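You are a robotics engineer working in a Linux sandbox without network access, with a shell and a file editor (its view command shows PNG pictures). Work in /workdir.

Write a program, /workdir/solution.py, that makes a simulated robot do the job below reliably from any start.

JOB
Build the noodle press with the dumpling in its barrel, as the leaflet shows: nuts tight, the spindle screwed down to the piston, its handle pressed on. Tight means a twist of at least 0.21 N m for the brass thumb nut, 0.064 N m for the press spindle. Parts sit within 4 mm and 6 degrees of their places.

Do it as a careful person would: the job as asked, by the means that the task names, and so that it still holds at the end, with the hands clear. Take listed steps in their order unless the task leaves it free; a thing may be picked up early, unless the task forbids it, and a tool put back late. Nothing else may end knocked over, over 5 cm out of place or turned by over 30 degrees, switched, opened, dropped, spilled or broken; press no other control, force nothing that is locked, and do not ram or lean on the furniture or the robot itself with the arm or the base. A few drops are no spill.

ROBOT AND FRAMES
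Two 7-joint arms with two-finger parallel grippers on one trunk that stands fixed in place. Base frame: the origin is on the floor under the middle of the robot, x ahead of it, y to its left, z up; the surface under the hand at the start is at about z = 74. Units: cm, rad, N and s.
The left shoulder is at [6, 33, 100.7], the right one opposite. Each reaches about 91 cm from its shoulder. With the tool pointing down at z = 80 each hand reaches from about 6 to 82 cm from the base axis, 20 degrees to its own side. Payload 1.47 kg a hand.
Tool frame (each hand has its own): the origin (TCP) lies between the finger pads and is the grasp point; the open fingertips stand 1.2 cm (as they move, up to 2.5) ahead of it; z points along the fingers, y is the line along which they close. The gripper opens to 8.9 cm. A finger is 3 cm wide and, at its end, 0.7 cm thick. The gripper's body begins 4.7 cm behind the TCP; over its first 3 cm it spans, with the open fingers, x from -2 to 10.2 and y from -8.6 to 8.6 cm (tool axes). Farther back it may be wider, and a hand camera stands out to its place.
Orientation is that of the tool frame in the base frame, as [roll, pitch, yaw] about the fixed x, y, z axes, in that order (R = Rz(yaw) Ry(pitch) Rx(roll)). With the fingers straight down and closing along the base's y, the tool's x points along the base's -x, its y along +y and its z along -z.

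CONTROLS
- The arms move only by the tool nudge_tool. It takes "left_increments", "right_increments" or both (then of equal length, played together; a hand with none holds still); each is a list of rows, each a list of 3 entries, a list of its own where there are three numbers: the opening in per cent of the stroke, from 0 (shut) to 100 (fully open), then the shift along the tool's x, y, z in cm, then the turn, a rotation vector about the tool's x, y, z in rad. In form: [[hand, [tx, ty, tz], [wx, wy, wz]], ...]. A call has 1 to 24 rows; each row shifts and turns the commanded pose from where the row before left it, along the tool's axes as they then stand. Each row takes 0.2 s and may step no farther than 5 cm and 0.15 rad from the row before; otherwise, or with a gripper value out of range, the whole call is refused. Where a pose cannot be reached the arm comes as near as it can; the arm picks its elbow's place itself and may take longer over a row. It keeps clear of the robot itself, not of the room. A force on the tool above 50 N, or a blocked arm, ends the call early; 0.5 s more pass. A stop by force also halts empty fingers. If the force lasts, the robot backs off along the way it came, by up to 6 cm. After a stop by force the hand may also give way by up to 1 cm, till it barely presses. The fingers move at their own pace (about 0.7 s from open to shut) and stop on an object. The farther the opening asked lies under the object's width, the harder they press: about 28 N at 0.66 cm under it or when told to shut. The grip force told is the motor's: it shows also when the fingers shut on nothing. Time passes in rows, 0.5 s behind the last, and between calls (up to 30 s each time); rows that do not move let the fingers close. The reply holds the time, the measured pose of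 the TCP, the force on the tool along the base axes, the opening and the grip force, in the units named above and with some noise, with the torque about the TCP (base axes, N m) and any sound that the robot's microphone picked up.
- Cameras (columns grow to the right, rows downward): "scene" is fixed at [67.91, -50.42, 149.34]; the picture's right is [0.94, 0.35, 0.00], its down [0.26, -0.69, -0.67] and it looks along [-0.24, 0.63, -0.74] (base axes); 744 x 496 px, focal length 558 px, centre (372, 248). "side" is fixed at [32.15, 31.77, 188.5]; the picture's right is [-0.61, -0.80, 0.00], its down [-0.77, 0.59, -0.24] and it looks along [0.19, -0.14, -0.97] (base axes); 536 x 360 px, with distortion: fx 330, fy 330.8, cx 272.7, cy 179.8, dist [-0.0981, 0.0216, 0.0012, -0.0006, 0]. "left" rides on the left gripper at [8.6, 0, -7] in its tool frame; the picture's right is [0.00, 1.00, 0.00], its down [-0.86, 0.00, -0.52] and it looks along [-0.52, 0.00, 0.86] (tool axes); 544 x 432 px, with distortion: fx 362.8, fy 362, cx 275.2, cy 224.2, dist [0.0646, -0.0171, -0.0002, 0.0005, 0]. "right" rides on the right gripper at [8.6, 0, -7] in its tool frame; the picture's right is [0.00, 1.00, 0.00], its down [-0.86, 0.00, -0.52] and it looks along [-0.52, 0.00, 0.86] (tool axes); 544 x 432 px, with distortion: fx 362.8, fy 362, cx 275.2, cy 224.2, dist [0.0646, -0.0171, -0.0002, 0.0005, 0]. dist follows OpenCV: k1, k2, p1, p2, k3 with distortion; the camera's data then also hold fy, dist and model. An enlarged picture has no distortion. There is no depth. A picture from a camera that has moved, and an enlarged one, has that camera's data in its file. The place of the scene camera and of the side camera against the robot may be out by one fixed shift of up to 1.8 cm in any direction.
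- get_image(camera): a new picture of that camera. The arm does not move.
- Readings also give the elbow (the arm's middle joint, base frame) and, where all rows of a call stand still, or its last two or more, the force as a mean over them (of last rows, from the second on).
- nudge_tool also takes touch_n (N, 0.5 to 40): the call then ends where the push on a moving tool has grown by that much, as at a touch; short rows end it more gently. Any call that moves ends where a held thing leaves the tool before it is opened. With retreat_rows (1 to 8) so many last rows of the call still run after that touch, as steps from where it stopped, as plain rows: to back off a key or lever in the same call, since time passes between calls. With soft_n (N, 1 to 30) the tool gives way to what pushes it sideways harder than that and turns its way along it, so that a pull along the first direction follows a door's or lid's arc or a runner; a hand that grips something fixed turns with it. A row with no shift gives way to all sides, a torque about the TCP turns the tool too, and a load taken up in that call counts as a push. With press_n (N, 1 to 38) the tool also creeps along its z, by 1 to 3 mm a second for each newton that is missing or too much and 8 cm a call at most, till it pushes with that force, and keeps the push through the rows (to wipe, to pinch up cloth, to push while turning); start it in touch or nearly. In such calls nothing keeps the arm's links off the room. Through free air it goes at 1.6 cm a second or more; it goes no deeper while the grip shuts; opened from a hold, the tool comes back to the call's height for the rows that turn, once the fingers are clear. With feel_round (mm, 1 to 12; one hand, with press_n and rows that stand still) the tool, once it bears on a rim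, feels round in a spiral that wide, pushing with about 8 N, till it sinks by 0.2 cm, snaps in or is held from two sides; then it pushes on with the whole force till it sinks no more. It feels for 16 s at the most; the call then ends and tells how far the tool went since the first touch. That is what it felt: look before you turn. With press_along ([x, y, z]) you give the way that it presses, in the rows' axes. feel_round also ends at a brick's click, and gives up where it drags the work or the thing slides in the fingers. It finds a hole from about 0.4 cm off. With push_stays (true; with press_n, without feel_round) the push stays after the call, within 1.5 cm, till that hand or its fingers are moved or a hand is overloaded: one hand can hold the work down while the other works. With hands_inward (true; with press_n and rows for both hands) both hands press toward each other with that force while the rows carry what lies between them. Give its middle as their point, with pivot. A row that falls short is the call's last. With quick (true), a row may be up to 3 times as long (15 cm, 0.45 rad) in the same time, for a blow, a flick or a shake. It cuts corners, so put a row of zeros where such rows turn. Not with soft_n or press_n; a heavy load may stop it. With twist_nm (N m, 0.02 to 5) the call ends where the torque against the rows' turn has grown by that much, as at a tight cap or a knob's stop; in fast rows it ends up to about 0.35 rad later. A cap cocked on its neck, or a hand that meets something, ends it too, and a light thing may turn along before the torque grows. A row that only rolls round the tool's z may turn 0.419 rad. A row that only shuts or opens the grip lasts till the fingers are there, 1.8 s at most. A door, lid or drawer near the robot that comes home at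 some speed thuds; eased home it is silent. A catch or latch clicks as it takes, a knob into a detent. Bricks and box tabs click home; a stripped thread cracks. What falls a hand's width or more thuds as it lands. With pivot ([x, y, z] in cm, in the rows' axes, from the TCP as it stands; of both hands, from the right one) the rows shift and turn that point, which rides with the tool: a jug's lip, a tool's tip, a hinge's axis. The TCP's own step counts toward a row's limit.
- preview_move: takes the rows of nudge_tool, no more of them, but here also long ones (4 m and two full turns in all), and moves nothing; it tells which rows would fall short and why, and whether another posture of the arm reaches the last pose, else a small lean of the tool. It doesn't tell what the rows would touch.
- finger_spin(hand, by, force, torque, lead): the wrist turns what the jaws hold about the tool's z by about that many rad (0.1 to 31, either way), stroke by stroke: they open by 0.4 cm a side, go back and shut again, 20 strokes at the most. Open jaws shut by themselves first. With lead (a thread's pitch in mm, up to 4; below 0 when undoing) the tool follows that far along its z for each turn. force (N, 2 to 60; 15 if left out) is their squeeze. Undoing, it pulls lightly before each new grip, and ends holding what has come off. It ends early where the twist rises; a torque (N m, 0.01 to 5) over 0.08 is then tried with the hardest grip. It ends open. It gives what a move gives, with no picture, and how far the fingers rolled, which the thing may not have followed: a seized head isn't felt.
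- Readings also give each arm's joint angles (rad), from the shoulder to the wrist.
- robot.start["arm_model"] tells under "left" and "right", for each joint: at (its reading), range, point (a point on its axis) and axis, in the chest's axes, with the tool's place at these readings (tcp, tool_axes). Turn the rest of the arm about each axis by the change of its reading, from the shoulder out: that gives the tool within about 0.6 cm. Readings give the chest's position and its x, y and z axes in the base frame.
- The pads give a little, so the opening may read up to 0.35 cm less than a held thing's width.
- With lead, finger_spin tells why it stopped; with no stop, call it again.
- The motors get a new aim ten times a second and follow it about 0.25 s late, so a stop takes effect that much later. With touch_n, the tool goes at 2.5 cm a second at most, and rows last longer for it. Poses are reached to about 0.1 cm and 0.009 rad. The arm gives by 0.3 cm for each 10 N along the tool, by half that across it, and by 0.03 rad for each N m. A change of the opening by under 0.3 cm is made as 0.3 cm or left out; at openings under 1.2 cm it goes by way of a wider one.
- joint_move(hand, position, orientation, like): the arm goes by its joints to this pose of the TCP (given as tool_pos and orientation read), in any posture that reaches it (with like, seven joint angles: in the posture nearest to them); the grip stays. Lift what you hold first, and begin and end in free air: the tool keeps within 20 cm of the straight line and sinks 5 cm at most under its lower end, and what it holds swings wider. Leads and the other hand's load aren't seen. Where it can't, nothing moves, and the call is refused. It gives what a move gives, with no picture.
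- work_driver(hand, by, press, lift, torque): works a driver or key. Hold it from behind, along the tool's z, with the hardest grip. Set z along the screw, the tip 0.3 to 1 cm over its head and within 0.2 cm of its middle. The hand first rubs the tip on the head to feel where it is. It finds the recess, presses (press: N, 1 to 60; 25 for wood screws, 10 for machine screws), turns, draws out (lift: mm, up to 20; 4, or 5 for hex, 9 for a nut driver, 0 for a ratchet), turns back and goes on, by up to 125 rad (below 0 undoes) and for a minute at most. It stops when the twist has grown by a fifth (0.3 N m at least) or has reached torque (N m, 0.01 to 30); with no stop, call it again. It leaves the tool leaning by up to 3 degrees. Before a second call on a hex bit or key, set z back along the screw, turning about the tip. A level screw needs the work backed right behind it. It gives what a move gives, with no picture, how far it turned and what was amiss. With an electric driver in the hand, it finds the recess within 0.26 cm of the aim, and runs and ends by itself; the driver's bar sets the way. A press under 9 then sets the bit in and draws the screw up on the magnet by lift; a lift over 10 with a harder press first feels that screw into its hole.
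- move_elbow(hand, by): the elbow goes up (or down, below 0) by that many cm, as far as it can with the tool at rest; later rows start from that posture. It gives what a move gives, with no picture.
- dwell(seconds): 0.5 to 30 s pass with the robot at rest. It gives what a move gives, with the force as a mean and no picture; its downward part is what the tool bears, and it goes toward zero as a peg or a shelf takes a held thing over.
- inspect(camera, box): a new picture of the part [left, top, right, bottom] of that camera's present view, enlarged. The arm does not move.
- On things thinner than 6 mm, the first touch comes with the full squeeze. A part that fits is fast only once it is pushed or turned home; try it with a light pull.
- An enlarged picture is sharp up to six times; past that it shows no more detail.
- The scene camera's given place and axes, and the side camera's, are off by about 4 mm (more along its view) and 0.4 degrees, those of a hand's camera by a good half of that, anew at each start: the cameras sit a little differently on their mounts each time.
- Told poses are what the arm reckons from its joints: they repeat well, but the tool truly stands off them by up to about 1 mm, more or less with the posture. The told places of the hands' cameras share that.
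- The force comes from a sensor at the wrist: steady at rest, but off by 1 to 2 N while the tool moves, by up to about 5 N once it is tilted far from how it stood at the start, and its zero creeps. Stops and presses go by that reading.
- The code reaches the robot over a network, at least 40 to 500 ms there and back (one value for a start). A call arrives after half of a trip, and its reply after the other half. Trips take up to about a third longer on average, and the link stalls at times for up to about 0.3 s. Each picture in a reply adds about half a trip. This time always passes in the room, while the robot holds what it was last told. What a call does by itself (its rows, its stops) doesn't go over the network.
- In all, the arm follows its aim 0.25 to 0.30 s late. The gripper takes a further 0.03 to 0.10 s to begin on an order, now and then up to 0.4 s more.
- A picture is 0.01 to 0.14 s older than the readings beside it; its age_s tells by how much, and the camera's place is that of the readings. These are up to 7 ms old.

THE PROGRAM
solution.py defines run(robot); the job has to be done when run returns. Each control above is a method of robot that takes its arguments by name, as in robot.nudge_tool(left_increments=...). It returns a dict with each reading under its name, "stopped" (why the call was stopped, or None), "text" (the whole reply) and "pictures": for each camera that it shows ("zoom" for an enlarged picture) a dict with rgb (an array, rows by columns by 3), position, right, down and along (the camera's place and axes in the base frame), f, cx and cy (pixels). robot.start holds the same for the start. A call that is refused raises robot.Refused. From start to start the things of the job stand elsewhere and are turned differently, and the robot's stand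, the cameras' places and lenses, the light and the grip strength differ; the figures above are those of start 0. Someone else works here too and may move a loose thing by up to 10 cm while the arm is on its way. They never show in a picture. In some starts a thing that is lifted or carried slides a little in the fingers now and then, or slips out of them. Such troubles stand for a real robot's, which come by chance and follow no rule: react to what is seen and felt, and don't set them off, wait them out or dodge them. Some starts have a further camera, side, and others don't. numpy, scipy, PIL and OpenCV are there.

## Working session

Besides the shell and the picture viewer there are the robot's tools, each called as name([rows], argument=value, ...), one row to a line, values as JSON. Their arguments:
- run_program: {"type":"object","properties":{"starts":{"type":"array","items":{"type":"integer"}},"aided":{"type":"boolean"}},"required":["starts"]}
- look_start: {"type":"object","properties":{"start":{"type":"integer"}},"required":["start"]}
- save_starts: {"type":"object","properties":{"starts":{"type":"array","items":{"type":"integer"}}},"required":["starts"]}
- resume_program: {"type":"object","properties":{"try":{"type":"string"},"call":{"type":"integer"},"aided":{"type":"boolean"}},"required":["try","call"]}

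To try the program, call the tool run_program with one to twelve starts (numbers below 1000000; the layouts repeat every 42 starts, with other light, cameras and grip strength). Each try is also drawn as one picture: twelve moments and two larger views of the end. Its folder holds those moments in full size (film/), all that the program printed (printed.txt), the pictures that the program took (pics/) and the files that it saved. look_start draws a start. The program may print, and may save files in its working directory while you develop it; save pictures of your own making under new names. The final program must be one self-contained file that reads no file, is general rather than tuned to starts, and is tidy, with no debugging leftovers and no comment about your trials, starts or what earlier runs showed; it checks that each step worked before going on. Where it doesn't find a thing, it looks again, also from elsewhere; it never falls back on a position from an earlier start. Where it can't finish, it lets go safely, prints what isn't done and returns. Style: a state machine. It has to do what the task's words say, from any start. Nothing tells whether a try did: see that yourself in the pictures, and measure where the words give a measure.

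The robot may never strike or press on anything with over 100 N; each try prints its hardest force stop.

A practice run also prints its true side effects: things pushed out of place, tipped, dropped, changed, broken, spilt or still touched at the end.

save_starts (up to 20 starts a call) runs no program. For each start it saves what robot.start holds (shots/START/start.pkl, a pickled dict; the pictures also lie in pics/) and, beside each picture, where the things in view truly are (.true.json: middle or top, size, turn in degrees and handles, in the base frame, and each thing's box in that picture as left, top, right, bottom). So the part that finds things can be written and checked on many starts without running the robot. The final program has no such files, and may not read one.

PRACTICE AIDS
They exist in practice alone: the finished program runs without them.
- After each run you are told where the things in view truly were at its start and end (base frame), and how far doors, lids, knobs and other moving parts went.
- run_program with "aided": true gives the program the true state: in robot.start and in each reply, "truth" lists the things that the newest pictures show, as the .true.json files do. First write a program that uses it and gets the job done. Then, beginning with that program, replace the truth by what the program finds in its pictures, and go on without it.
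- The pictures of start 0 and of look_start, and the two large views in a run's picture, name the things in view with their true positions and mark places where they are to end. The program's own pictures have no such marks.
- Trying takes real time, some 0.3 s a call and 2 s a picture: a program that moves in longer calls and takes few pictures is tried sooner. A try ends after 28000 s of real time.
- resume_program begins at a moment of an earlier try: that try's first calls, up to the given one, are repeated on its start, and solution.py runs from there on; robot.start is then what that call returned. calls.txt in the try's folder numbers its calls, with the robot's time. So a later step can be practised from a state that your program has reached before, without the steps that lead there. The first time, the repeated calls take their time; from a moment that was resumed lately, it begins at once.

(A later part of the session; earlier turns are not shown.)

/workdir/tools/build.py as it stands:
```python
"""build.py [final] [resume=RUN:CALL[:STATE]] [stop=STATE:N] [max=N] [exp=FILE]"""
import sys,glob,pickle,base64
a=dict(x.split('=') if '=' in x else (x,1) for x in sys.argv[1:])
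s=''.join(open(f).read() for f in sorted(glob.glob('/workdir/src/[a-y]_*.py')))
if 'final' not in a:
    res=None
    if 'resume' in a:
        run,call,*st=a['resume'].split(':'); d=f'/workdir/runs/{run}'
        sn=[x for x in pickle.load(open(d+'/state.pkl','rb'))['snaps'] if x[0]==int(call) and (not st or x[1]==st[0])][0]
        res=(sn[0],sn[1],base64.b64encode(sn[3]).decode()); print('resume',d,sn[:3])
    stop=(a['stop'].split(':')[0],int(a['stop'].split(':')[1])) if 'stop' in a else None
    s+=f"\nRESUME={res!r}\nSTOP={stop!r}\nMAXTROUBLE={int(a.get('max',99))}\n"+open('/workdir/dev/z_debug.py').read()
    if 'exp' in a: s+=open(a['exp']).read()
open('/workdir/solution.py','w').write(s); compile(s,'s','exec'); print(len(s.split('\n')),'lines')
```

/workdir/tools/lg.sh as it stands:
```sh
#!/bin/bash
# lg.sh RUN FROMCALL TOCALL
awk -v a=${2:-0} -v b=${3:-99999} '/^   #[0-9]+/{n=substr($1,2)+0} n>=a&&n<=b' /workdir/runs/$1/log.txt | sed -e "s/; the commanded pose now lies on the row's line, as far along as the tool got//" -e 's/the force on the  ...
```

```bash
cd /workdir; grep -E "^[A-Z]" runs/075_start7/log.txt | cut -c1-90 | sed -n 8,70p | paste - - | column -t -s$'\t' | cut -c1-170; bash tools/lg.sh 075_start7 160 190 | cut -c1-170 | grep -v "track\|fit" | head -40
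```

```text
 #160 [345.9] L nudge 10 p[42.22 63.8 83.22] f[0.3 -0.3 -0.5] t[0.05 0.05 0.] w3.47 g0.0 q[-0.5 0.22 -0.21 2.19 -1.28] 
 TRUE three-cornered plate [42.0, 60.5, 74.8] -90.0 0 [74.4, 75.2]
 #162 [347.3] L nudge 3 p[42.17 63.78 80.15] f[0.1 -0.2 -0.3] t[0.04 0.03 0.] w3.47 g0.2 q[-0.5 0.28 -0.2 2.22 -1.3] 
 TRUE three-cornered plate [42.0, 60.5, 74.8] -90.0 0 [74.4, 75.2]
GRASP plate call 163 t 347 
 #164 [349.7] L nudge 8 {touch_n: 7} p[42.25 63.88 77.07] f[0.3 -0.4 -0.5] t[0.07 0.04 -0.01] w3.47 g0.1 q[-0.51 0.36 -0.19 2.22 -1.31] 
 #165 [350.7] L nudge 1 p[42.23 63.88 77.07] f[-0.9 -1. 1.5] t[-0.12 0.12 -0.1] w2.48 g27.5 q[-0.51 0.36 -0.19 2.22 -1.31] 
 #166 [352.3] L nudge 5 p[42.34 63.86 80.56] f[0.5 -0.2 -4.8] t[0.18 -0.02 -0.01] w2.48 g27.4 q[-0.5 0.28 -0.21 2.21 -1.28] 
ALIGN plate call 166 t 352 
 #167 [354.6] L nudge 15 p[46.57 52.88 90.09] f[0.2 -0.7 -0.4] t[0.11 0.04 0.] w0.0 g22.7 q[-0.33 0.02 -0.13 2.22 -0.97] stopped in row 6 : the held thing left the tool
TROUBLE the left hand fell short: stopped in row 6 : the held thing left the tool
RECOVER plate call 167 t 355 
SEARCH plate call 167 t 355 
 #168 [356.0] L nudge 1 p[46.58 52.88 90.1] f[0.2 -0.6 -0.2] t[0.1 0.04 0.] w8.87 g0.1 q[-0.33 0.02 -0.13 2.21 -0.97] 
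 #169 [360.4] L nudge 19 p[44.24 57.29 105.23] f[-0.3 0. -0.2] t[0.02 -0.03 -0.02] w8.87 g0.0 q[-0.46 -0.15 -0.03 1.99 1.19] 
 TRUE three-cornered plate [44.8, 54.2, 75.2] -90.0 4 [74.4, 76.1]
 #171 [365.1] L nudge 20 p[49.91 43.66 105.1] f[0. -0.1 -0.7] t[0.01 -0.01 0.] w8.87 g0.0 q[-0.09 -0.16 -0.21 1.99 -1.16] 
 TRUE three-cornered plate [44.8, 54.2, 75.2] -90.0 4 [74.4, 76.1]
 #173 [368.6] L nudge 14 p[41.68 48.26 103.98] f[-0.3 1. -0.8] t[-0.1 -0.08 -0.08] w8.87 g0.1 q[-0.47 -0.7 0.06 2.63 -0.06] 
 TRUE three-cornered plate [44.8, 54.2, 75.2] -90.0 4 [74.4, 76.1]
 jump plate [-0.25 0.12 0.99] in SEARCH (call 174)
 #175 [374.2] L nudge 1 p[41.69 48.26 103.97] f[-0.3 1. -0.9] t[-0.1 -0.1 -0.08] w8.87 g0.0 q[-0.47 -0.7 0.06 2.63 -0.06] 
 #176 [377.4] L nudge 13 p[44.45 62.23 95.64] f[0.1 0.2 -0.8] t[-0.02 0.02 -0.01] w8.87 g0.1 q[-0.81 0.06 0.17 2. 0.76] 
 TRUE three-cornered plate [44.8, 54.2, 75.2] -90.0 4 [74.4, 76.1]
 #178 [381.1] L nudge 15 p[50.76 51.32 95.64] f[0.4 -0.2 -0.5] t[0.03 0.06 -0.01] w8.87 g0.1 q[-0.67 0.06 0.29 2.01 -0.73] 
 TRUE three-cornered plate [44.8, 54.2, 75.2] -90.0 4 [74.4, 76.1]
 jump plate [-0.55 -0.28 0.3] in SEARCH (call 179)
 jump plate [0.07 -0.92 0.32] in SEARCH (call 179)
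 jump plate [0.99 -0.32 0.37] in SEARCH (call 179)
CHOOSE plate call 179 t 381 
REACH plate call 179 t 381 left lean 0 facing 330->330 
 #180 [386.5] L nudge 1 p[50.75 51.32 95.63] f[0.4 -0.3 -0.5] t[0.05 0.07 -0.01] w3.44 g0.1 q[-0.67 0.06 0.29 2.01 -0.73] 
 #181 [388.3] L nudge 6 p[44.8 57.53 83.61] f[0.2 -0.2 -0.9] t[0.02 0.03 -0.01] w3.44 g0.0 q[-0.77 0.13 0.19 2.31 -1.11] 
 TRUE three-cornered plate [44.8, 54.2, 75.2] -90.0 4 [74.4, 76.1]
 #183 [389.7] L nudge 3 p[44.67 57.53 80.64] f[0.3 0. -0.6] t[0. 0.04 -0.01] w3.44 g0.0 q[-0.84 0.2 0.26 2.34 -1.07] 
 TRUE three-cornered plate [44.8, 54.2, 75.2] -90.0 4 [74.4, 76.1]
GRASP plate call 184 t 390 
 #185 [392.1] L nudge 8 {touch_n: 7} p[44.89 57.57 77.42] f[-0.2 -0.3 -0.6] t[0.04 -0.04 -0.01] w3.44 g0.0 q[-0.82 0.29 0.24 2.33 -1.04] 
 #186 [393.1] L nudge 1 p[44.91 57.53 77.43] f[0.7 -0.3 -0.4] t[0.02 0.01 -0.07] w2.52 g27.5 q[-0.82 0.29 0.24 2.33 -1.05] 
 #187 [394.7] L nudge 5 p[44.89 57.55 81.01] f[-0.4 -0.3 -4.7] t[0.19 -0.14 -0.01] w2.52 g28.7 q[-0.83 0.2 0.26 2.32 -1.07] bash: column: command not found
```

```bash
cd /workdir; python3 tools/build.py final; python3 -m pyflakes solution.py 2>&1 | head; grep -nE "start [0-9]|run [0-9]|debug|TODO|_log|truth|open\(" solution.py | head; cp solution.py dev/final_076.py; cp -r src dev/src_076; sed -n 1,40p solution.py
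```

```text
1944 lines
python3.13: No module named pyflakes
"""Builds the noodle press from the parts on the two trays, in the leaflet's order.

Parts are found by fitting their drawn shapes to the edges in the hand cameras' pictures.
Lengths are in cm, angles in rad, forces in N and twists in N m.
"""
import contextlib
import copy
import enum
import functools
import itertools
import math
import operator
import re
from dataclasses import dataclass, replace

import cv2
import numpy as np
from scipy.spatial.transform import Rotation

# ---------------------------------------------------------------------------- geometry

UP = np.array([0.0, 0.0, 1.0])
THIRD = 2 * math.pi / 3
rad = math.radians
norm = np.linalg.norm
first = operator.itemgetter(0)


def rot(vector):
    return Rotation.from_rotvec(vector).as_matrix()


def rotvec(matrix):
    return Rotation.from_matrix(matrix).as_rotvec()


def wrap(angle, period=2 * math.pi):
    return (angle + period / 2) % period - period / 2
```

run_program(starts=[180,181,182,183,184,185,186,187,188,189,190,191])

```text
start 180: the program ran to its end; ended at 1292 s after 640 calls; force stops 0; side effects: none; picture: runs/076_start180/film.png
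truly, at the start (base frame, cm): cast iron press foot middle [51.2, 15.0, 75.6], turned -90.0 degrees; catch dish middle [40.2, 37.7, 75.2], turned -91.0 degrees; three-cornered plate middle [42.0, 58.1, 74.8], turned -91.0 degrees; three-armed yoke middle [57.5, 57.8, 75.4], turned -91.0 degrees; press leg middle [62.2, -3.5, 84.4], turned -90.0 degrees; brass sleeve middle [52.7, -3.5, 79.1], turned -90.0 degrees; press leg middle [62.2, -11.0, 84.4], turned -90.0 degrees; brass sleeve middle [52.7, -11.0, 79.1], turned -90.0 degrees; press leg middle [62.2, -18.5, 84.4], turned -90.0 degrees; brass sleeve middle [52.7, -18.5, 79.1], turned -90.0 degrees; holed die cup middle [51.2, 36.4, 75.6], turned -91.0 degrees; press barrel middle [52.7, -28.0, 77.5], turned -90.0 degrees; rice dumpling middle [38.7, -28.0, 76.1], turned -90.0 degrees; press piston middle [44.2, -18.5, 77.0], turned -90.0 degrees; brass thumb nut middle [37.2, -3.5, 75.1], turned -90.0 degrees; brass thumb nut middle [37.2, -11.0, 75.1], turned -90.0 degrees
truly, at the end (base frame, cm): cast iron press foot middle [51.2, 15.0, 75.6], turned -90.0 degrees; catch dish middle [51.1, 15.0, 76.2], turned -91.0 degrees; three-cornered plate middle [53.0, 15.0, 83.6], turned -90.0 degrees; three-armed yoke middle [53.0, 15.0, 94.5], turned -90.0 degrees; press leg middle [58.4, 15.0, 85.4], turned -92.0 degrees; brass sleeve middle [58.4, 15.0, 88.7], turned -58.0 degrees; press leg middle [47.6, 21.3, 85.4], turned -152.0 degrees; brass sleeve middle [47.7, 21.2, 88.7], turned -59.0 degrees; press leg middle [47.6, 8.8, 85.4], turned -32.0 degrees; brass sleeve middle [47.6, 8.8, 88.7], turned -61.0 degrees; holed die cup middle [51.3, 15.1, 84.4], turned 149.0 degrees; press barrel middle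 [51.4, 15.1, 86.7], turned -61.0 degrees; rice dumpling middle [51.6, 15.3, 85.3], turned -82.0 degrees; press piston middle [51.4, 15.1, 89.6], turned -45.0 degrees; brass thumb nut middle [58.4, 15.0, 95.0], turned -111.0 degrees; brass thumb nut middle [47.6, 21.3, 95.0], turned -171.0 degrees
The noodle press is built.

start 181: the program ran to its end; ended at 1307 s after 647 calls; force stops 0; side effects: none; picture: runs/076_start181/film.png
truly, at the start (base frame, cm): cast iron press foot middle [55.5, 24.9, 75.6], turned -87.0 degrees; catch dish middle [44.7, 46.6, 75.2], turned -92.0 degrees; three-cornered plate middle [46.9, 67.0, 74.8], turned -92.0 degrees; three-armed yoke middle [62.4, 66.4, 75.4], turned -92.0 degrees; press leg middle [67.2, 6.5, 84.4], turned -90.0 degrees; brass sleeve middle [57.7, 6.5, 79.1], turned -90.0 degrees; press leg middle [67.2, -1.0, 84.4], turned -90.0 degrees; brass sleeve middle [57.7, -1.0, 79.1], turned -90.0 degrees; press leg middle [67.2, -8.5, 84.4], turned -90.0 degrees; brass sleeve middle [57.7, -8.5, 79.1], turned -90.0 degrees; holed die cup middle [55.7, 45.1, 75.6], turned -92.0 degrees; press barrel middle [57.7, -18.0, 77.5], turned -90.0 degrees; rice dumpling middle [43.7, -18.0, 76.1], turned -90.0 degrees; press piston middle [49.2, -8.5, 77.0], turned -90.0 degrees; brass thumb nut middle [42.2, 6.5, 75.1], turned -90.0 degrees; brass thumb nut middle [42.2, -1.0, 75.1], turned -90.0 degrees
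truly, at the end (base frame, cm): cast iron press foot middle [55.5, 24.9, 75.6], turned -87.0 degrees; catch dish middle [55.4, 25.0, 76.2], turned -76.0 degrees; three-cornered plate middle [57.4, 25.0, 83.6], turned -87.0 degrees; three-armed yoke middle [57.3, 25.0, 94.5], turned -87.0 degrees; press leg middle [62.7, 25.2, 85.4], turned 1.0 degrees; brass sleeve middle [62.7, 25.3, 88.7], turned -56.0 degrees; press leg middle [51.6, 31.0, 85.4], turned 31.0 degrees; brass sleeve middle [51.7, 30.9, 88.7], turned -37.0 degrees; press leg middle [52.2, 18.5, 85.4], turned -29.0 degrees; brass sleeve middle [52.2, 18.5, 88.7], turned -56.0 degrees; holed die cup middle [55.6, 24.9, 84.4], turned 151.0 degrees; press barrel middle [55.7, 24.9, 86.7], turned 78.0 degrees; rice dumpling middle [55.6, 24.8, 85.3], turned -78.0 degrees; press piston middle [55.7, 24.8, 89.6], turned -42.0 degrees; brass thumb nut middle [62.7, 25.2, 95.0], turned -107.0 degrees; brass thumb nut middle [51.6, 31.0, 95.0], turned -111.0 degrees
nut: it is not in the fingers
The noodle press is built.

start 182: the program ran to its end; ended at 1376 s after 641 calls; force stops 0; side effects: none; picture: runs/076_start182/film.png
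truly, at the start (base frame, cm): cast iron press foot middle [56.2, 15.0, 75.6], turned -90.0 degrees; catch dish middle [45.7, 35.0, 75.2], turned -90.0 degrees; three-cornered plate middle [47.0, 55.5, 74.8], turned -90.0 degrees; three-armed yoke middle [62.5, 55.5, 75.4], turned -90.0 degrees; press leg middle [67.2, -3.5, 84.4], turned -90.0 degrees; brass sleeve middle [57.7, -3.5, 79.1], turned -90.0 degrees; press leg middle [67.2, -11.0, 84.4], turned -90.0 degrees; brass sleeve middle [57.7, -11.0, 79.1], turned -90.0 degrees; press leg middle [67.2, -18.5, 84.4], turned -90.0 degrees; brass sleeve middle [57.7, -18.5, 79.1], turned -90.0 degrees; holed die cup middle [56.7, 34.0, 75.6], turned -90.0 degrees; press barrel middle [57.7, -28.0, 77.5], turned -90.0 degrees; rice dumpling middle [43.7, -28.0, 76.1], turned -90.0 degrees; press piston middle [49.2, -18.5, 77.0], turned -90.0 degrees; brass thumb nut middle [42.2, -3.5, 75.1], turned -90.0 degrees; brass thumb nut middle [42.2, -11.0, 75.1], turned -90.0 degrees
truly, at the end (base frame, cm): cast iron press foot middle [56.2, 15.0, 75.6], turned -90.0 degrees; catch dish middle [56.2, 15.0, 76.2], turned -74.0 degrees; three-cornered plate middle [58.0, 15.0, 83.6], turned -90.0 degrees; three-armed yoke middle [58.0, 15.0, 94.5], turned -90.0 degrees; press leg middle [63.4, 15.0, 85.4], turned -92.0 degrees; brass sleeve middle [63.4, 15.0, 88.7], turned -59.0 degrees; press leg middle [52.6, 21.3, 85.4], turned 29.0 degrees; brass sleeve middle [52.7, 21.3, 88.7], turned -57.0 degrees; press leg middle [52.6, 8.8, 85.4], turned -32.0 degrees; brass sleeve middle [52.6, 8.8, 88.7], turned -61.0 degrees; holed die cup middle [56.2, 15.0, 84.4], turned 150.0 degrees; press barrel middle [56.3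, 15.1, 86.7], turned 30.0 degrees; rice dumpling middle [56.1, 15.1, 85.3], turned -143.0 degrees; press piston middle [56.4, 15.1, 89.6], turned -45.0 degrees; brass thumb nut middle [63.4, 15.0, 95.0], turned -115.0 degrees; brass thumb nut middle [52.6, 21.3, 95.0], turned -167.0 degrees
The noodle press is built.

start 183: the program ran to its end; ended at 1449 s after 645 calls; force stops 0; side effects: none; picture: runs/076_start183/film.png
truly, at the start (base frame, cm): cast iron press foot middle [61.2, 15.1, 75.6], turned -89.0 degrees; catch dish middle [50.6, 36.9, 75.2], turned -90.0 degrees; three-cornered plate middle [51.8, 57.4, 74.8], turned -90.0 degrees; three-armed yoke middle [67.3, 57.5, 75.4], turned -90.0 degrees; press leg middle [72.2, -3.5, 84.4], turned -90.0 degrees; brass sleeve middle [62.7, -3.5, 79.1], turned -90.0 degrees; press leg middle [72.2, -11.0, 84.4], turned -90.0 degrees; brass sleeve middle [62.7, -11.0, 79.1], turned -90.0 degrees; press leg middle [72.2, -18.5, 84.4], turned -90.0 degrees; brass sleeve middle [62.7, -18.5, 79.1], turned -90.0 degrees; holed die cup middle [61.6, 36.0, 75.6], turned -90.0 degrees; press barrel middle [62.7, -28.0, 77.5], turned -90.0 degrees; rice dumpling middle [48.7, -28.0, 76.1], turned -90.0 degrees; press piston middle [54.2, -18.5, 77.0], turned -90.0 degrees; brass thumb nut middle [47.2, -3.5, 75.1], turned -90.0 degrees; brass thumb nut middle [47.2, -11.0, 75.1], turned -90.0 degrees
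truly, at the end (base frame, cm): cast iron press foot middle [61.2, 15.1, 75.6], turned -90.0 degrees; catch dish middle [61.2, 15.1, 76.2], turned -75.0 degrees; three-cornered plate middle [63.0, 15.1, 83.6], turned -90.0 degrees; three-armed yoke middle [62.9, 15.0, 94.5], turned -90.0 degrees; press leg middle [68.4, 15.1, 85.4], turned -91.0 degrees; brass sleeve middle [68.3, 15.1, 88.7], turned -28.0 degrees; press leg middle [57.5, 21.3, 85.4], turned 28.0 degrees; brass sleeve middle [57.5, 21.2, 88.7], turned -89.0 degrees; press leg middle [57.6, 8.8, 85.4], turned -32.0 degrees; brass sleeve middle [57.6, 8.8, 88.7], turned 7.0 degrees; holed die cup middle [61.2, 15.2, 84.4], turned 151.0 degrees; press barrel middle [61.2, 15.3, 86.7], turned 15.0 degrees; rice dumpling middle [61.3, 15.1, 85.3], turned -105.0 degrees; press piston middle [61.2, 15.4, 89.6], turned -134.0 degrees; brass thumb nut middle [68.4, 15.1, 95.0], turned -114.0 degrees; brass thumb nut middle [57.5, 21.3, 95.0], turned -170.0 degrees
The noodle press is built.

start 184: the program ran to its end; ended at 1481 s after 488 calls; force stops 0; side effects: none; picture: runs/076_start184/film.png
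truly, at the start (base frame, cm): cast iron press foot middle [59.1, 20.2, 75.6], turned -91.0 degrees; catch dish middle [50.7, 40.0, 75.2], turned -90.0 degrees; three-cornered plate middle [52.0, 60.5, 74.8], turned -90.0 degrees; three-armed yoke middle [67.5, 60.5, 75.4], turned -90.0 degrees; press leg middle [72.2, 1.5, 84.4], turned -90.0 degrees; brass sleeve middle [62.7, 1.5, 79.1], turned -90.0 degrees; press leg middle [72.2, -6.0, 84.4], turned -90.0 degrees; brass sleeve middle [62.7, -6.0, 79.1], turned -90.0 degrees; press leg middle [72.2, -13.5, 84.4], turned -90.0 degrees; brass sleeve middle [62.7, -13.5, 79.1], turned -90.0 degrees; holed die cup middle [61.7, 39.0, 75.6], turned -90.0 degrees; press barrel middle [62.7, -23.0, 77.5], turned -90.0 degrees; rice dumpling middle [48.7, -23.0, 76.1], turned -90.0 degrees; press piston middle [54.2, -13.5, 77.0], turned -90.0 degrees; brass thumb nut middle [47.2, 1.5, 75.1], turned -90.0 degrees; brass thumb nut middle [47.2, -6.0, 75.1], turned -90.0 degrees
truly, at the end (base frame, cm): cast iron press foot middle [59.1, 20.2, 75.6], turned -91.0 degrees; catch dish middle [59.0, 20.2, 76.2], turned -76.0 degrees; three-cornered plate middle [52.0, 60.5, 74.8], turned -90.0 degrees; three-armed yoke middle [67.5, 60.5, 75.4], turned -90.0 degrees; press leg middle [66.3, 20.0, 85.4], turned -92.0 degrees; brass sleeve middle [62.7, 1.5, 79.1], turned -90.0 degrees; press leg middle [55.6, 26.5, 85.4], turned 28.0 degrees; brass sleeve middle [62.7, -6.0, 79.1], turned -90.0 degrees; press leg middle [73.8, -10.0, 85.0], turned -90.0 degrees; brass sleeve middle [62.7, -13.5, 79.1], turned -90.0 degrees; holed die cup middle [61.7, 39.0, 75.6], turned -90.0 degrees; press barrel middle [62.7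, -23.0, 77.5], turned -90.0 degrees; rice dumpling middle [48.7, -23.0, 76.1], turned -90.0 degrees; press piston middle [54.2, -13.5, 77.0], turned -90.0 degrees; brass thumb nut middle [47.2, 1.5, 75.1], turned -90.0 degrees; brass thumb nut middle [47.2, -6.0, 75.1], turned -90.0 degrees
leg: it does not go in
leg: it does not go in
leg: it does not go in
leg: it does not go in
leg: it does not go in
leg: it does not go in
leg: it does not go in
leg: it does not go in
Not done: leg, plate, cup, barrel, dumpling, piston, sleeve, sleeve, sleeve, yoke, nut, nut, nut, spindle, handle

start 185: the program ran to its end; ended at 1385 s after 640 calls; force stops 0; side effects: none; picture: runs/076_start185/film.png
truly, at the start (base frame, cm): cast iron press foot middle [55.6, 10.1, 75.6], turned -87.0 degrees; catch dish middle [44.7, 31.9, 75.2], turned -93.0 degrees; three-cornered plate middle [47.1, 52.3, 74.8], turned -93.0 degrees; three-armed yoke middle [62.6, 51.4, 75.4], turned -93.0 degrees; press leg middle [67.2, -8.5, 84.4], turned -90.0 degrees; brass sleeve middle [57.7, -8.5, 79.1], turned -90.0 degrees; press leg middle [67.2, -16.0, 84.4], turned -90.0 degrees; brass sleeve middle [57.7, -16.0, 79.1], turned -90.0 degrees; press leg middle [67.2, -23.5, 84.4], turned -90.0 degrees; brass sleeve middle [57.7, -23.5, 79.1], turned -90.0 degrees; holed die cup middle [55.6, 30.3, 75.6], turned -93.0 degrees; press barrel middle [57.7, -33.0, 77.5], turned -90.0 degrees; rice dumpling middle [43.7, -33.0, 76.1], turned -90.0 degrees; press piston middle [49.2, -23.5, 77.0], turned -90.0 degrees; brass thumb nut middle [42.2, -8.5, 75.1], turned -90.0 degrees; brass thumb nut middle [42.2, -16.0, 75.1], turned -90.0 degrees
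truly, at the end (base frame, cm): cast iron press foot middle [55.7, 10.1, 75.6], turned -87.0 degrees; catch dish middle [55.7, 10.1, 76.2], turned -90.0 degrees; three-cornered plate middle [57.5, 10.3, 83.6], turned -87.0 degrees; three-armed yoke middle [57.5, 10.2, 94.5], turned -87.0 degrees; press leg middle [62.9, 10.5, 85.4], turned 1.0 degrees; brass sleeve middle [62.8, 10.4, 88.7], turned -71.0 degrees; press leg middle [51.8, 16.2, 85.4], turned -148.0 degrees; brass sleeve middle [51.8, 16.2, 88.7], turned -102.0 degrees; press leg middle [52.4, 3.7, 85.4], turned -29.0 degrees; brass sleeve middle [52.4, 3.8, 88.7], turned -75.0 degrees; holed die cup middle [55.7, 10.2, 84.4], turned 150.0 degrees; press barrel middle [55.8, 10.3, 86.7], turned 3.0 degrees; rice dumpling middle [56.0, 10.2, 85.3], turned -124.0 degrees; press piston middle [55.8, 10.3, 89.6], turned -117.0 degrees; brass thumb nut middle [62.9, 10.5, 95.0], turned -111.0 degrees; brass thumb nut middle [51.8, 16.2, 95.0], turned -167.0 degrees
The noodle press is built.

start 186: the program ran to its end; ended at 1331 s after 646 calls; force stops 0; side effects: none; picture: runs/076_start186/film.png
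truly, at the start (base frame, cm): cast iron press foot middle [61.2, 20.0, 75.6], turned -90.0 degrees; catch dish middle [49.9, 39.3, 75.2], turned -90.0 degrees; three-cornered plate middle [51.3, 59.8, 74.8], turned -90.0 degrees; three-armed yoke middle [66.8, 59.8, 75.4], turned -90.0 degrees; press leg middle [72.2, 1.5, 84.4], turned -90.0 degrees; brass sleeve middle [62.7, 1.5, 79.1], turned -90.0 degrees; press leg middle [72.2, -6.0, 84.4], turned -90.0 degrees; brass sleeve middle [62.7, -6.0, 79.1], turned -90.0 degrees; press leg middle [72.2, -13.5, 84.4], turned -90.0 degrees; brass sleeve middle [62.7, -13.5, 79.1], turned -90.0 degrees; holed die cup middle [60.9, 38.3, 75.6], turned -90.0 degrees; press barrel middle [62.7, -23.0, 77.5], turned -90.0 degrees; rice dumpling middle [48.7, -23.0, 76.1], turned -90.0 degrees; press piston middle [54.2, -13.5, 77.0], turned -90.0 degrees; brass thumb nut middle [47.2, 1.5, 75.1], turned -90.0 degrees; brass thumb nut middle [47.2, -6.0, 75.1], turned -90.0 degrees
truly, at the end (base frame, cm): cast iron press foot middle [61.2, 20.0, 75.6], turned -90.0 degrees; catch dish middle [61.2, 20.0, 76.2], turned -75.0 degrees; three-cornered plate middle [63.0, 20.1, 83.6], turned -90.0 degrees; three-armed yoke middle [63.0, 20.0, 94.5], turned -90.0 degrees; press leg middle [68.4, 20.0, 85.4], turned -92.0 degrees; brass sleeve middle [68.4, 20.0, 88.7], turned -30.0 degrees; press leg middle [57.6, 26.3, 85.4], turned 29.0 degrees; brass sleeve middle [57.7, 26.2, 88.7], turned -57.0 degrees; press leg middle [57.6, 13.8, 85.4], turned -32.0 degrees; brass sleeve middle [57.6, 13.7, 88.7], turned -89.0 degrees; holed die cup middle [61.3, 20.1, 84.4], turned 150.0 degrees; press barrel middle [61.4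, 20.1, 86.7], turned -140.0 degrees; rice dumpling middle [61.4, 20.1, 85.3], turned -79.0 degrees; press piston middle [61.5, 20.1, 89.6], turned -46.0 degrees; brass thumb nut middle [68.4, 20.0, 95.0], turned -105.0 degrees; brass thumb nut middle [57.6, 26.3, 95.0], turned -130.0 degrees
yoke: it is not in the fingers
The noodle press is built.

start 187: the program ran to its end; ended at 1341 s after 652 calls; force stops 0; side effects: none; picture: runs/076_start187/film.png
truly, at the start (base frame, cm): cast iron press foot middle [45.4, 24.6, 75.6], turned -90.0 degrees; catch dish middle [35.7, 45.0, 75.2], turned -90.0 degrees; three-cornered plate middle [37.0, 65.5, 74.8], turned -90.0 degrees; three-armed yoke middle [52.5, 65.5, 75.4], turned -90.0 degrees; press leg middle [57.2, 6.5, 84.4], turned -90.0 degrees; brass sleeve middle [47.7, 6.5, 79.1], turned -90.0 degrees; press leg middle [57.2, -1.0, 84.4], turned -90.0 degrees; brass sleeve middle [47.7, -1.0, 79.1], turned -90.0 degrees; press leg middle [57.2, -8.5, 84.4], turned -90.0 degrees; brass sleeve middle [47.7, -8.5, 79.1], turned -90.0 degrees; holed die cup middle [46.7, 44.0, 75.6], turned -90.0 degrees; press barrel middle [47.7, -18.0, 77.5], turned -90.0 degrees; rice dumpling middle [33.7, -18.0, 76.1], turned -90.0 degrees; press piston middle [39.2, -8.5, 77.0], turned -90.0 degrees; brass thumb nut middle [32.2, 6.5, 75.1], turned -90.0 degrees; brass thumb nut middle [32.2, -1.0, 75.1], turned -90.0 degrees
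truly, at the end (base frame, cm): cast iron press foot middle [45.4, 24.6, 75.6], turned -90.0 degrees; catch dish middle [45.5, 24.6, 76.2], turned -74.0 degrees; three-cornered plate middle [47.3, 24.6, 83.6], turned -91.0 degrees; three-armed yoke middle [47.2, 24.5, 94.5], turned -91.0 degrees; press leg middle [52.6, 24.5, 85.4], turned -3.0 degrees; brass sleeve middle [52.6, 24.5, 88.7], turned -55.0 degrees; press leg middle [41.9, 30.9, 85.4], turned -62.0 degrees; brass sleeve middle [41.9, 30.8, 88.7], turned -46.0 degrees; press leg middle [41.8, 18.4, 85.4], turned -33.0 degrees; brass sleeve middle [41.8, 18.4, 88.7], turned -59.0 degrees; holed die cup middle [45.5, 24.6, 84.4], turned 150.0 degrees; press barrel middle [45.5, 24.6, 86.7], turned -106.0 degrees; rice dumpling middle [45.5, 24.7, 85.3], turned -80.0 degrees; press piston middle [45.6, 24.6, 89.6], turned -46.0 degrees; brass thumb nut middle [52.6, 24.5, 95.0], turned -112.0 degrees; brass thumb nut middle [41.9, 30.9, 95.0], turned -105.0 degrees
dumpling: the left hand fell short: stopped in row 15 (left hand): the held thing left the tool; the commanded pose is now the measured one
The noodle press is built.

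start 188: the program ran to its end; ended at 1223 s after 630 calls; force stops 0; side effects: none; picture: runs/076_start188/film.png
truly, at the start (base frame, cm): cast iron press foot middle [48.7, 20.3, 75.6], turned -88.0 degrees; catch dish middle [40.7, 40.0, 75.2], turned -90.0 degrees; three-cornered plate middle [42.0, 60.5, 74.8], turned -90.0 degrees; three-armed yoke middle [57.5, 60.5, 75.4], turned -90.0 degrees; press leg middle [62.2, 1.5, 84.4], turned -90.0 degrees; brass sleeve middle [52.7, 1.5, 79.1], turned -90.0 degrees; press leg middle [62.2, -6.0, 84.4], turned -90.0 degrees; brass sleeve middle [52.7, -6.0, 79.1], turned -90.0 degrees; press leg middle [62.2, -13.5, 84.4], turned -90.0 degrees; brass sleeve middle [52.7, -13.5, 79.1], turned -90.0 degrees; holed die cup middle [51.7, 39.0, 75.6], turned -90.0 degrees; press barrel middle [52.7, -23.0, 77.5], turned -90.0 degrees; rice dumpling middle [38.7, -23.0, 76.1], turned -90.0 degrees; press piston middle [44.2, -13.5, 77.0], turned -90.0 degrees; brass thumb nut middle [37.2, 1.5, 75.1], turned -90.0 degrees; brass thumb nut middle [37.2, -6.0, 75.1], turned -90.0 degrees
truly, at the end (base frame, cm): cast iron press foot middle [48.7, 20.3, 75.6], turned -88.0 degrees; catch dish middle [48.7, 20.3, 76.2], turned -69.0 degrees; three-cornered plate middle [50.5, 20.4, 83.6], turned -88.0 degrees; three-armed yoke middle [50.5, 20.4, 94.5], turned -88.0 degrees; press leg middle [55.9, 20.6, 85.4], turned -90.0 degrees; brass sleeve middle [56.0, 20.6, 88.7], turned -56.0 degrees; press leg middle [44.9, 26.4, 85.4], turned -60.0 degrees; brass sleeve middle [44.9, 26.4, 88.7], turned -57.0 degrees; press leg middle [45.4, 13.9, 85.4], turned -30.0 degrees; brass sleeve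 middle [45.4, 13.9, 88.7], turned -68.0 degrees; holed die cup middle [48.8, 20.3, 84.4], turned 153.0 degrees; press barrel middle [48.9, 20.3, 86.7], turned -103.0 degrees; rice dumpling middle [48.9, 20.2, 85.3], turned -79.0 degrees; press piston middle [48.9, 20.3, 89.6], turned -43.0 degrees; brass thumb nut middle [55.9, 20.6, 95.0], turned -109.0 degrees; brass thumb nut middle [44.9, 26.4, 95.0], turned -126.0 degrees
The noodle press is built.

start 189: the program ran to its end; ended at 1452 s after 648 calls; force stops 0; side effects: none; picture: runs/076_start189/film.png
truly, at the start (base frame, cm): cast iron press foot middle [51.2, 15.0, 75.6], turned -90.0 degrees; catch dish middle [41.3, 34.8, 75.2], turned -89.0 degrees; three-cornered plate middle [42.3, 55.4, 74.8], turned -89.0 degrees; three-armed yoke middle [57.8, 55.5, 75.4], turned -89.0 degrees; press leg middle [62.2, -3.5, 84.4], turned -90.0 degrees; brass sleeve middle [52.7, -3.5, 79.1], turned -90.0 degrees; press leg middle [62.2, -11.0, 84.4], turned -90.0 degrees; brass sleeve middle [52.7, -11.0, 79.1], turned -90.0 degrees; press leg middle [62.2, -18.5, 84.4], turned -90.0 degrees; brass sleeve middle [52.7, -18.5, 79.1], turned -90.0 degrees; holed die cup middle [52.3, 34.0, 75.6], turned -89.0 degrees; press barrel middle [52.7, -28.0, 77.5], turned -90.0 degrees; rice dumpling middle [38.7, -28.0, 76.1], turned -90.0 degrees; press piston middle [44.2, -18.5, 77.0], turned -90.0 degrees; brass thumb nut middle [37.2, -3.5, 75.1], turned -90.0 degrees; brass thumb nut middle [37.2, -11.0, 75.1], turned -90.0 degrees
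truly, at the end (base frame, cm): cast iron press foot middle [51.2, 15.0, 75.6], turned -90.0 degrees; catch dish middle [51.3, 15.0, 76.2], turned -90.0 degrees; three-cornered plate middle [53.0, 15.0, 83.6], turned -90.0 degrees; three-armed yoke middle [53.0, 15.0, 94.5], turned -90.0 degrees; press leg middle [58.4, 15.0, 85.4], turned -92.0 degrees; brass sleeve middle [58.4, 15.0, 88.7], turned -59.0 degrees; press leg middle [47.6, 21.2, 85.4], turned -151.0 degrees; brass sleeve middle [47.7, 21.2, 88.7], turned -59.0 degrees; press leg middle [47.6, 8.8, 85.4], turned -32.0 degrees; brass sleeve middle [47.7, 8.8, 88.7], turned -62.0 degrees; holed die cup middle [51.3, 15.1, 84.4], turned 151.0 degrees; press barrel middle [51.3, 15.1, 86.7], turned -60.0 degrees; rice dumpling middle [51.1, 15.3, 85.3], turned 63.0 degrees; press piston middle [51.4, 15.1, 89.6], turned -45.0 degrees; brass thumb nut middle [58.4, 15.0, 95.0], turned -111.0 degrees; brass thumb nut middle [47.6, 21.2, 95.0], turned -171.0 degrees
dumpling: it is not where it was
The noodle press is built.

start 190: the program ran to its end; ended at 1244 s after 642 calls; force stops 0; side effects: none; picture: runs/076_start190/film.png
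truly, at the start (base frame, cm): cast iron press foot middle [56.2, 15.0, 75.6], turned -90.0 degrees; catch dish middle [45.5, 36.4, 75.2], turned -90.0 degrees; three-cornered plate middle [46.6, 56.9, 74.8], turned -90.0 degrees; three-armed yoke middle [62.1, 57.0, 75.4], turned -90.0 degrees; press leg middle [67.2, -3.5, 84.4], turned -90.0 degrees; brass sleeve middle [57.7, -3.5, 79.1], turned -90.0 degrees; press leg middle [67.2, -11.0, 84.4], turned -90.0 degrees; brass sleeve middle [57.7, -11.0, 79.1], turned -90.0 degrees; press leg middle [67.2, -18.5, 84.4], turned -90.0 degrees; brass sleeve middle [57.7, -18.5, 79.1], turned -90.0 degrees; holed die cup middle [56.5, 35.4, 75.6], turned -90.0 degrees; press barrel middle [57.7, -28.0, 77.5], turned -90.0 degrees; rice dumpling middle [43.7, -28.0, 76.1], turned -90.0 degrees; press piston middle [49.2, -18.5, 77.0], turned -90.0 degrees; brass thumb nut middle [42.2, -3.5, 75.1], turned -90.0 degrees; brass thumb nut middle [42.2, -11.0, 75.1], turned -90.0 degrees
truly, at the end (base frame, cm): cast iron press foot middle [56.2, 15.0, 75.6], turned -90.0 degrees; catch dish middle [56.3, 15.1, 76.2], turned -89.0 degrees; three-cornered plate middle [58.0, 15.0, 83.6], turned -90.0 degrees; three-armed yoke middle [58.0, 15.0, 94.5], turned -90.0 degrees; press leg middle [63.4, 15.0, 85.4], turned -92.0 degrees; brass sleeve middle [63.4, 14.9, 88.7], turned -58.0 degrees; press leg middle [52.6, 21.2, 85.4], turned 28.0 degrees; brass sleeve middle [52.7, 21.2, 88.7], turned -58.0 degrees; press leg middle [52.6, 8.8, 85.4], turned -32.0 degrees; brass sleeve middle [52.7, 8.8, 88.7], turned -61.0 degrees; holed die cup middle [56.1, 14.9, 84.4], turned 135.0 degrees; press barrel middle [56.2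, 14.9, 86.7], turned 15.0 degrees; rice dumpling middle [56.3, 15.0, 85.3], turned -147.0 degrees; press piston middle [56.2, 15.0, 89.6], turned -45.0 degrees; brass thumb nut middle [63.4, 15.0, 95.0], turned -111.0 degrees; brass thumb nut middle [52.6, 21.2, 95.0], turned -171.0 degrees
The noodle press is built.

start 191: the program ran to its end; ended at 1243 s after 634 calls; force stops 0; side effects: none; picture: runs/076_start191/film.png
truly, at the start (base frame, cm): cast iron press foot middle [61.3, 15.2, 75.6], turned -91.0 degrees; catch dish middle [51.5, 35.0, 75.2], turned -88.0 degrees; three-cornered plate middle [52.0, 55.5, 74.8], turned -88.0 degrees; three-armed yoke middle [67.4, 56.1, 75.4], turned -88.0 degrees; press leg middle [71.3, -3.3, 84.4], turned -87.0 degrees; brass sleeve middle [61.8, -3.8, 79.1], turned -87.0 degrees; press leg middle [71.7, -10.8, 84.4], turned -87.0 degrees; brass sleeve middle [62.3, -11.3, 79.1], turned -87.0 degrees; press leg middle [72.2, -18.3, 84.4], turned -87.0 degrees; brass sleeve middle [62.7, -18.8, 79.1], turned -87.0 degrees; holed die cup middle [62.5, 34.4, 75.6], turned -88.0 degrees; press barrel middle [63.2, -28.3, 77.5], turned -87.0 degrees; rice dumpling middle [49.2, -29.1, 76.1], turned -87.0 degrees; press piston middle [54.2, -19.3, 77.0], turned -87.0 degrees; brass thumb nut middle [46.4, -4.7, 75.1], turned -87.0 degrees; brass thumb nut middle [46.8, -12.2, 75.1], turned -87.0 degrees
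truly, at the end (base frame, cm): cast iron press foot middle [61.3, 15.2, 75.6], turned -91.0 degrees; catch dish middle [61.4, 15.2, 76.2], turned -71.0 degrees; three-cornered plate middle [63.1, 15.2, 83.6], turned -91.0 degrees; three-armed yoke middle [63.1, 15.2, 94.5], turned -91.0 degrees; press leg middle [68.5, 15.1, 85.4], turned -93.0 degrees; brass sleeve middle [68.5, 15.1, 88.7], turned -27.0 degrees; press leg middle [57.8, 21.5, 85.4], turned 27.0 degrees; brass sleeve middle [57.8, 21.5, 88.7], turned -87.0 degrees; press leg middle [57.6, 9.0, 85.4], turned -33.0 degrees; brass sleeve middle [57.7, 9.0, 88.7], turned 4.0 degrees; holed die cup middle [61.4, 15.2, 84.4], turned 152.0 degrees; press barrel middle [61.5, 15.2, 86.7], turned 18.0 degrees; rice dumpling middle [61.2, 15.0, 85.3], turned -95.0 degrees; press piston middle [61.5, 15.2, 89.6], turned -117.0 degrees; brass thumb nut middle [68.5, 15.1, 95.0], turned -110.0 degrees; brass thumb nut middle [57.8, 21.5, 95.0], turned -123.0 degrees
dumpling: the left hand fell short: stopped in row 1 (left hand): the held thing left the tool; the commanded pose is now the measured one
The noodle press is built.
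```

```bash
cd /workdir; cat tools/ends.py; PYTHONPATH=tools:$PYTHONPATH python3 tools/ends.py 076; ls runs/076_start184 runs/076_start184/film; ls runs/076_start184/pics | wc -l
```

```text
import glob,sys,os
from PIL import Image, ImageDraw
ims=[]
for d in sorted(glob.glob(f'/workdir/runs/{sys.argv[1]}_start*')):
    F=sorted([f for f in glob.glob(d+'/pics/*.png')],key=lambda f:int(os.path.basename(f).split('_')[0]))
    c=Image.open(F[-1]).convert('RGB').resize((480,381)); ImageDraw.Draw(c).text((4,4),d.split('start')[1],fill=(255,0,0)); ims.append(c)
M=Image.new('RGB',(480*4,381*3))
for k,i in enumerate(ims): M.paste(i,(k%4*480,k//4*381))
M.save('/tmp/o.png')
runs/076_start184:
calls.txt
film
film.png
pics
printed.txt
solution.py

runs/076_start184/film:
00_0s.png
01_39s.png
02_107s.png
03_156s.png
04_227s.png
05_361s.png
06_501s.png
07_781s.png
08_913s.png
09_1068s.png
10_1315s.png
11_1481s.png
98
```

View /workdir/runs/076_start184/film.png

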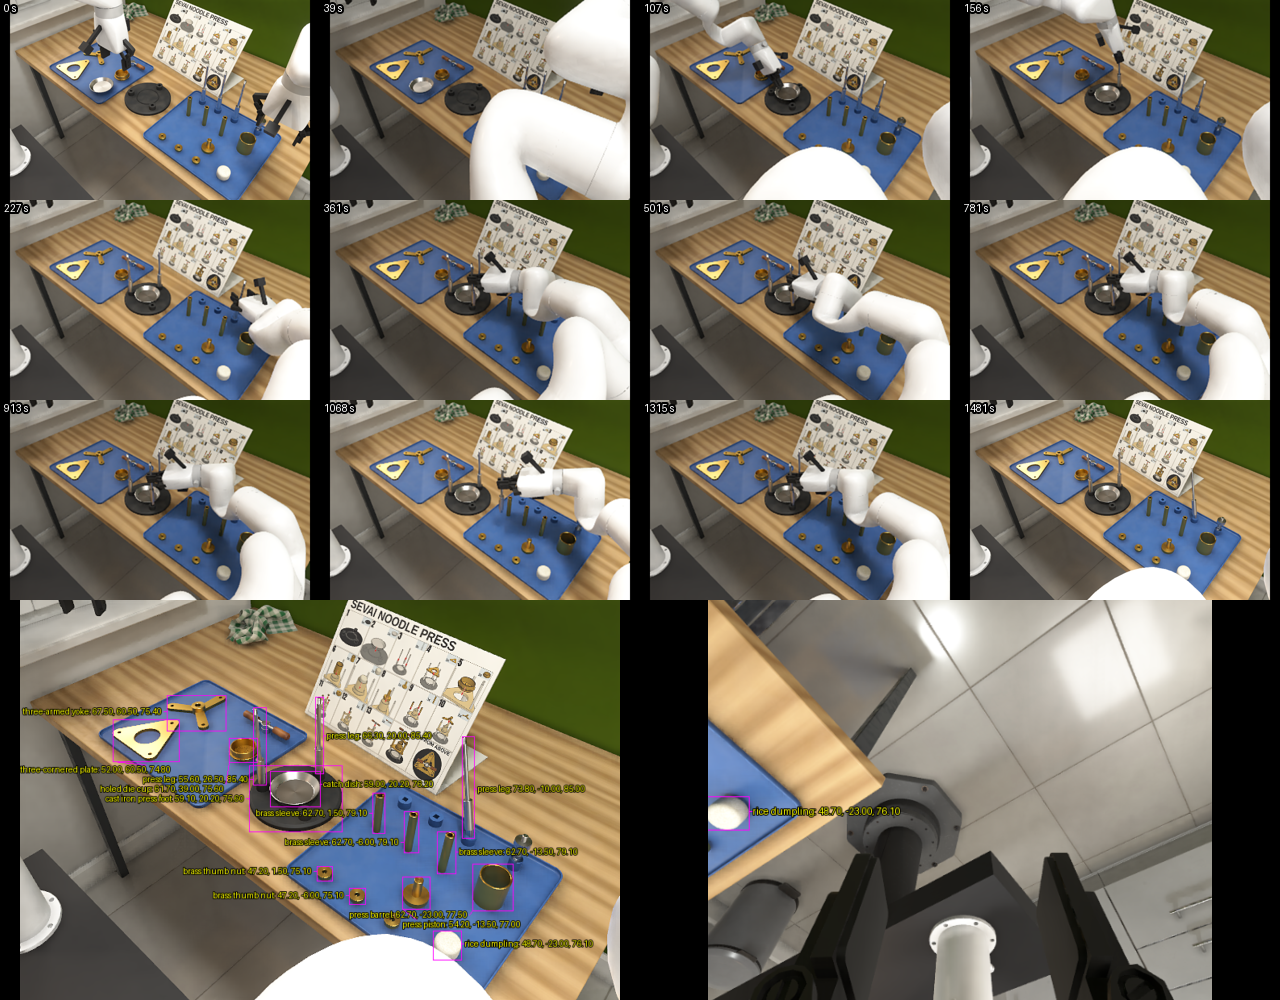

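```bash
cd /workdir && cmp solution.py dev/final_076.py && echo same && ls runs | tail -15 && ls -la /tmp/o.png
```

```text
same
075_start38
075_start4
075_start7
076_start180
076_start181
076_start182
076_start183
076_start184
076_start185
076_start186
076_start187
076_start188
076_start189
076_start190
076_start191
-rw-r--r-- 1 agent agent 3070545 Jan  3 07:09 /tmp/o.png
```

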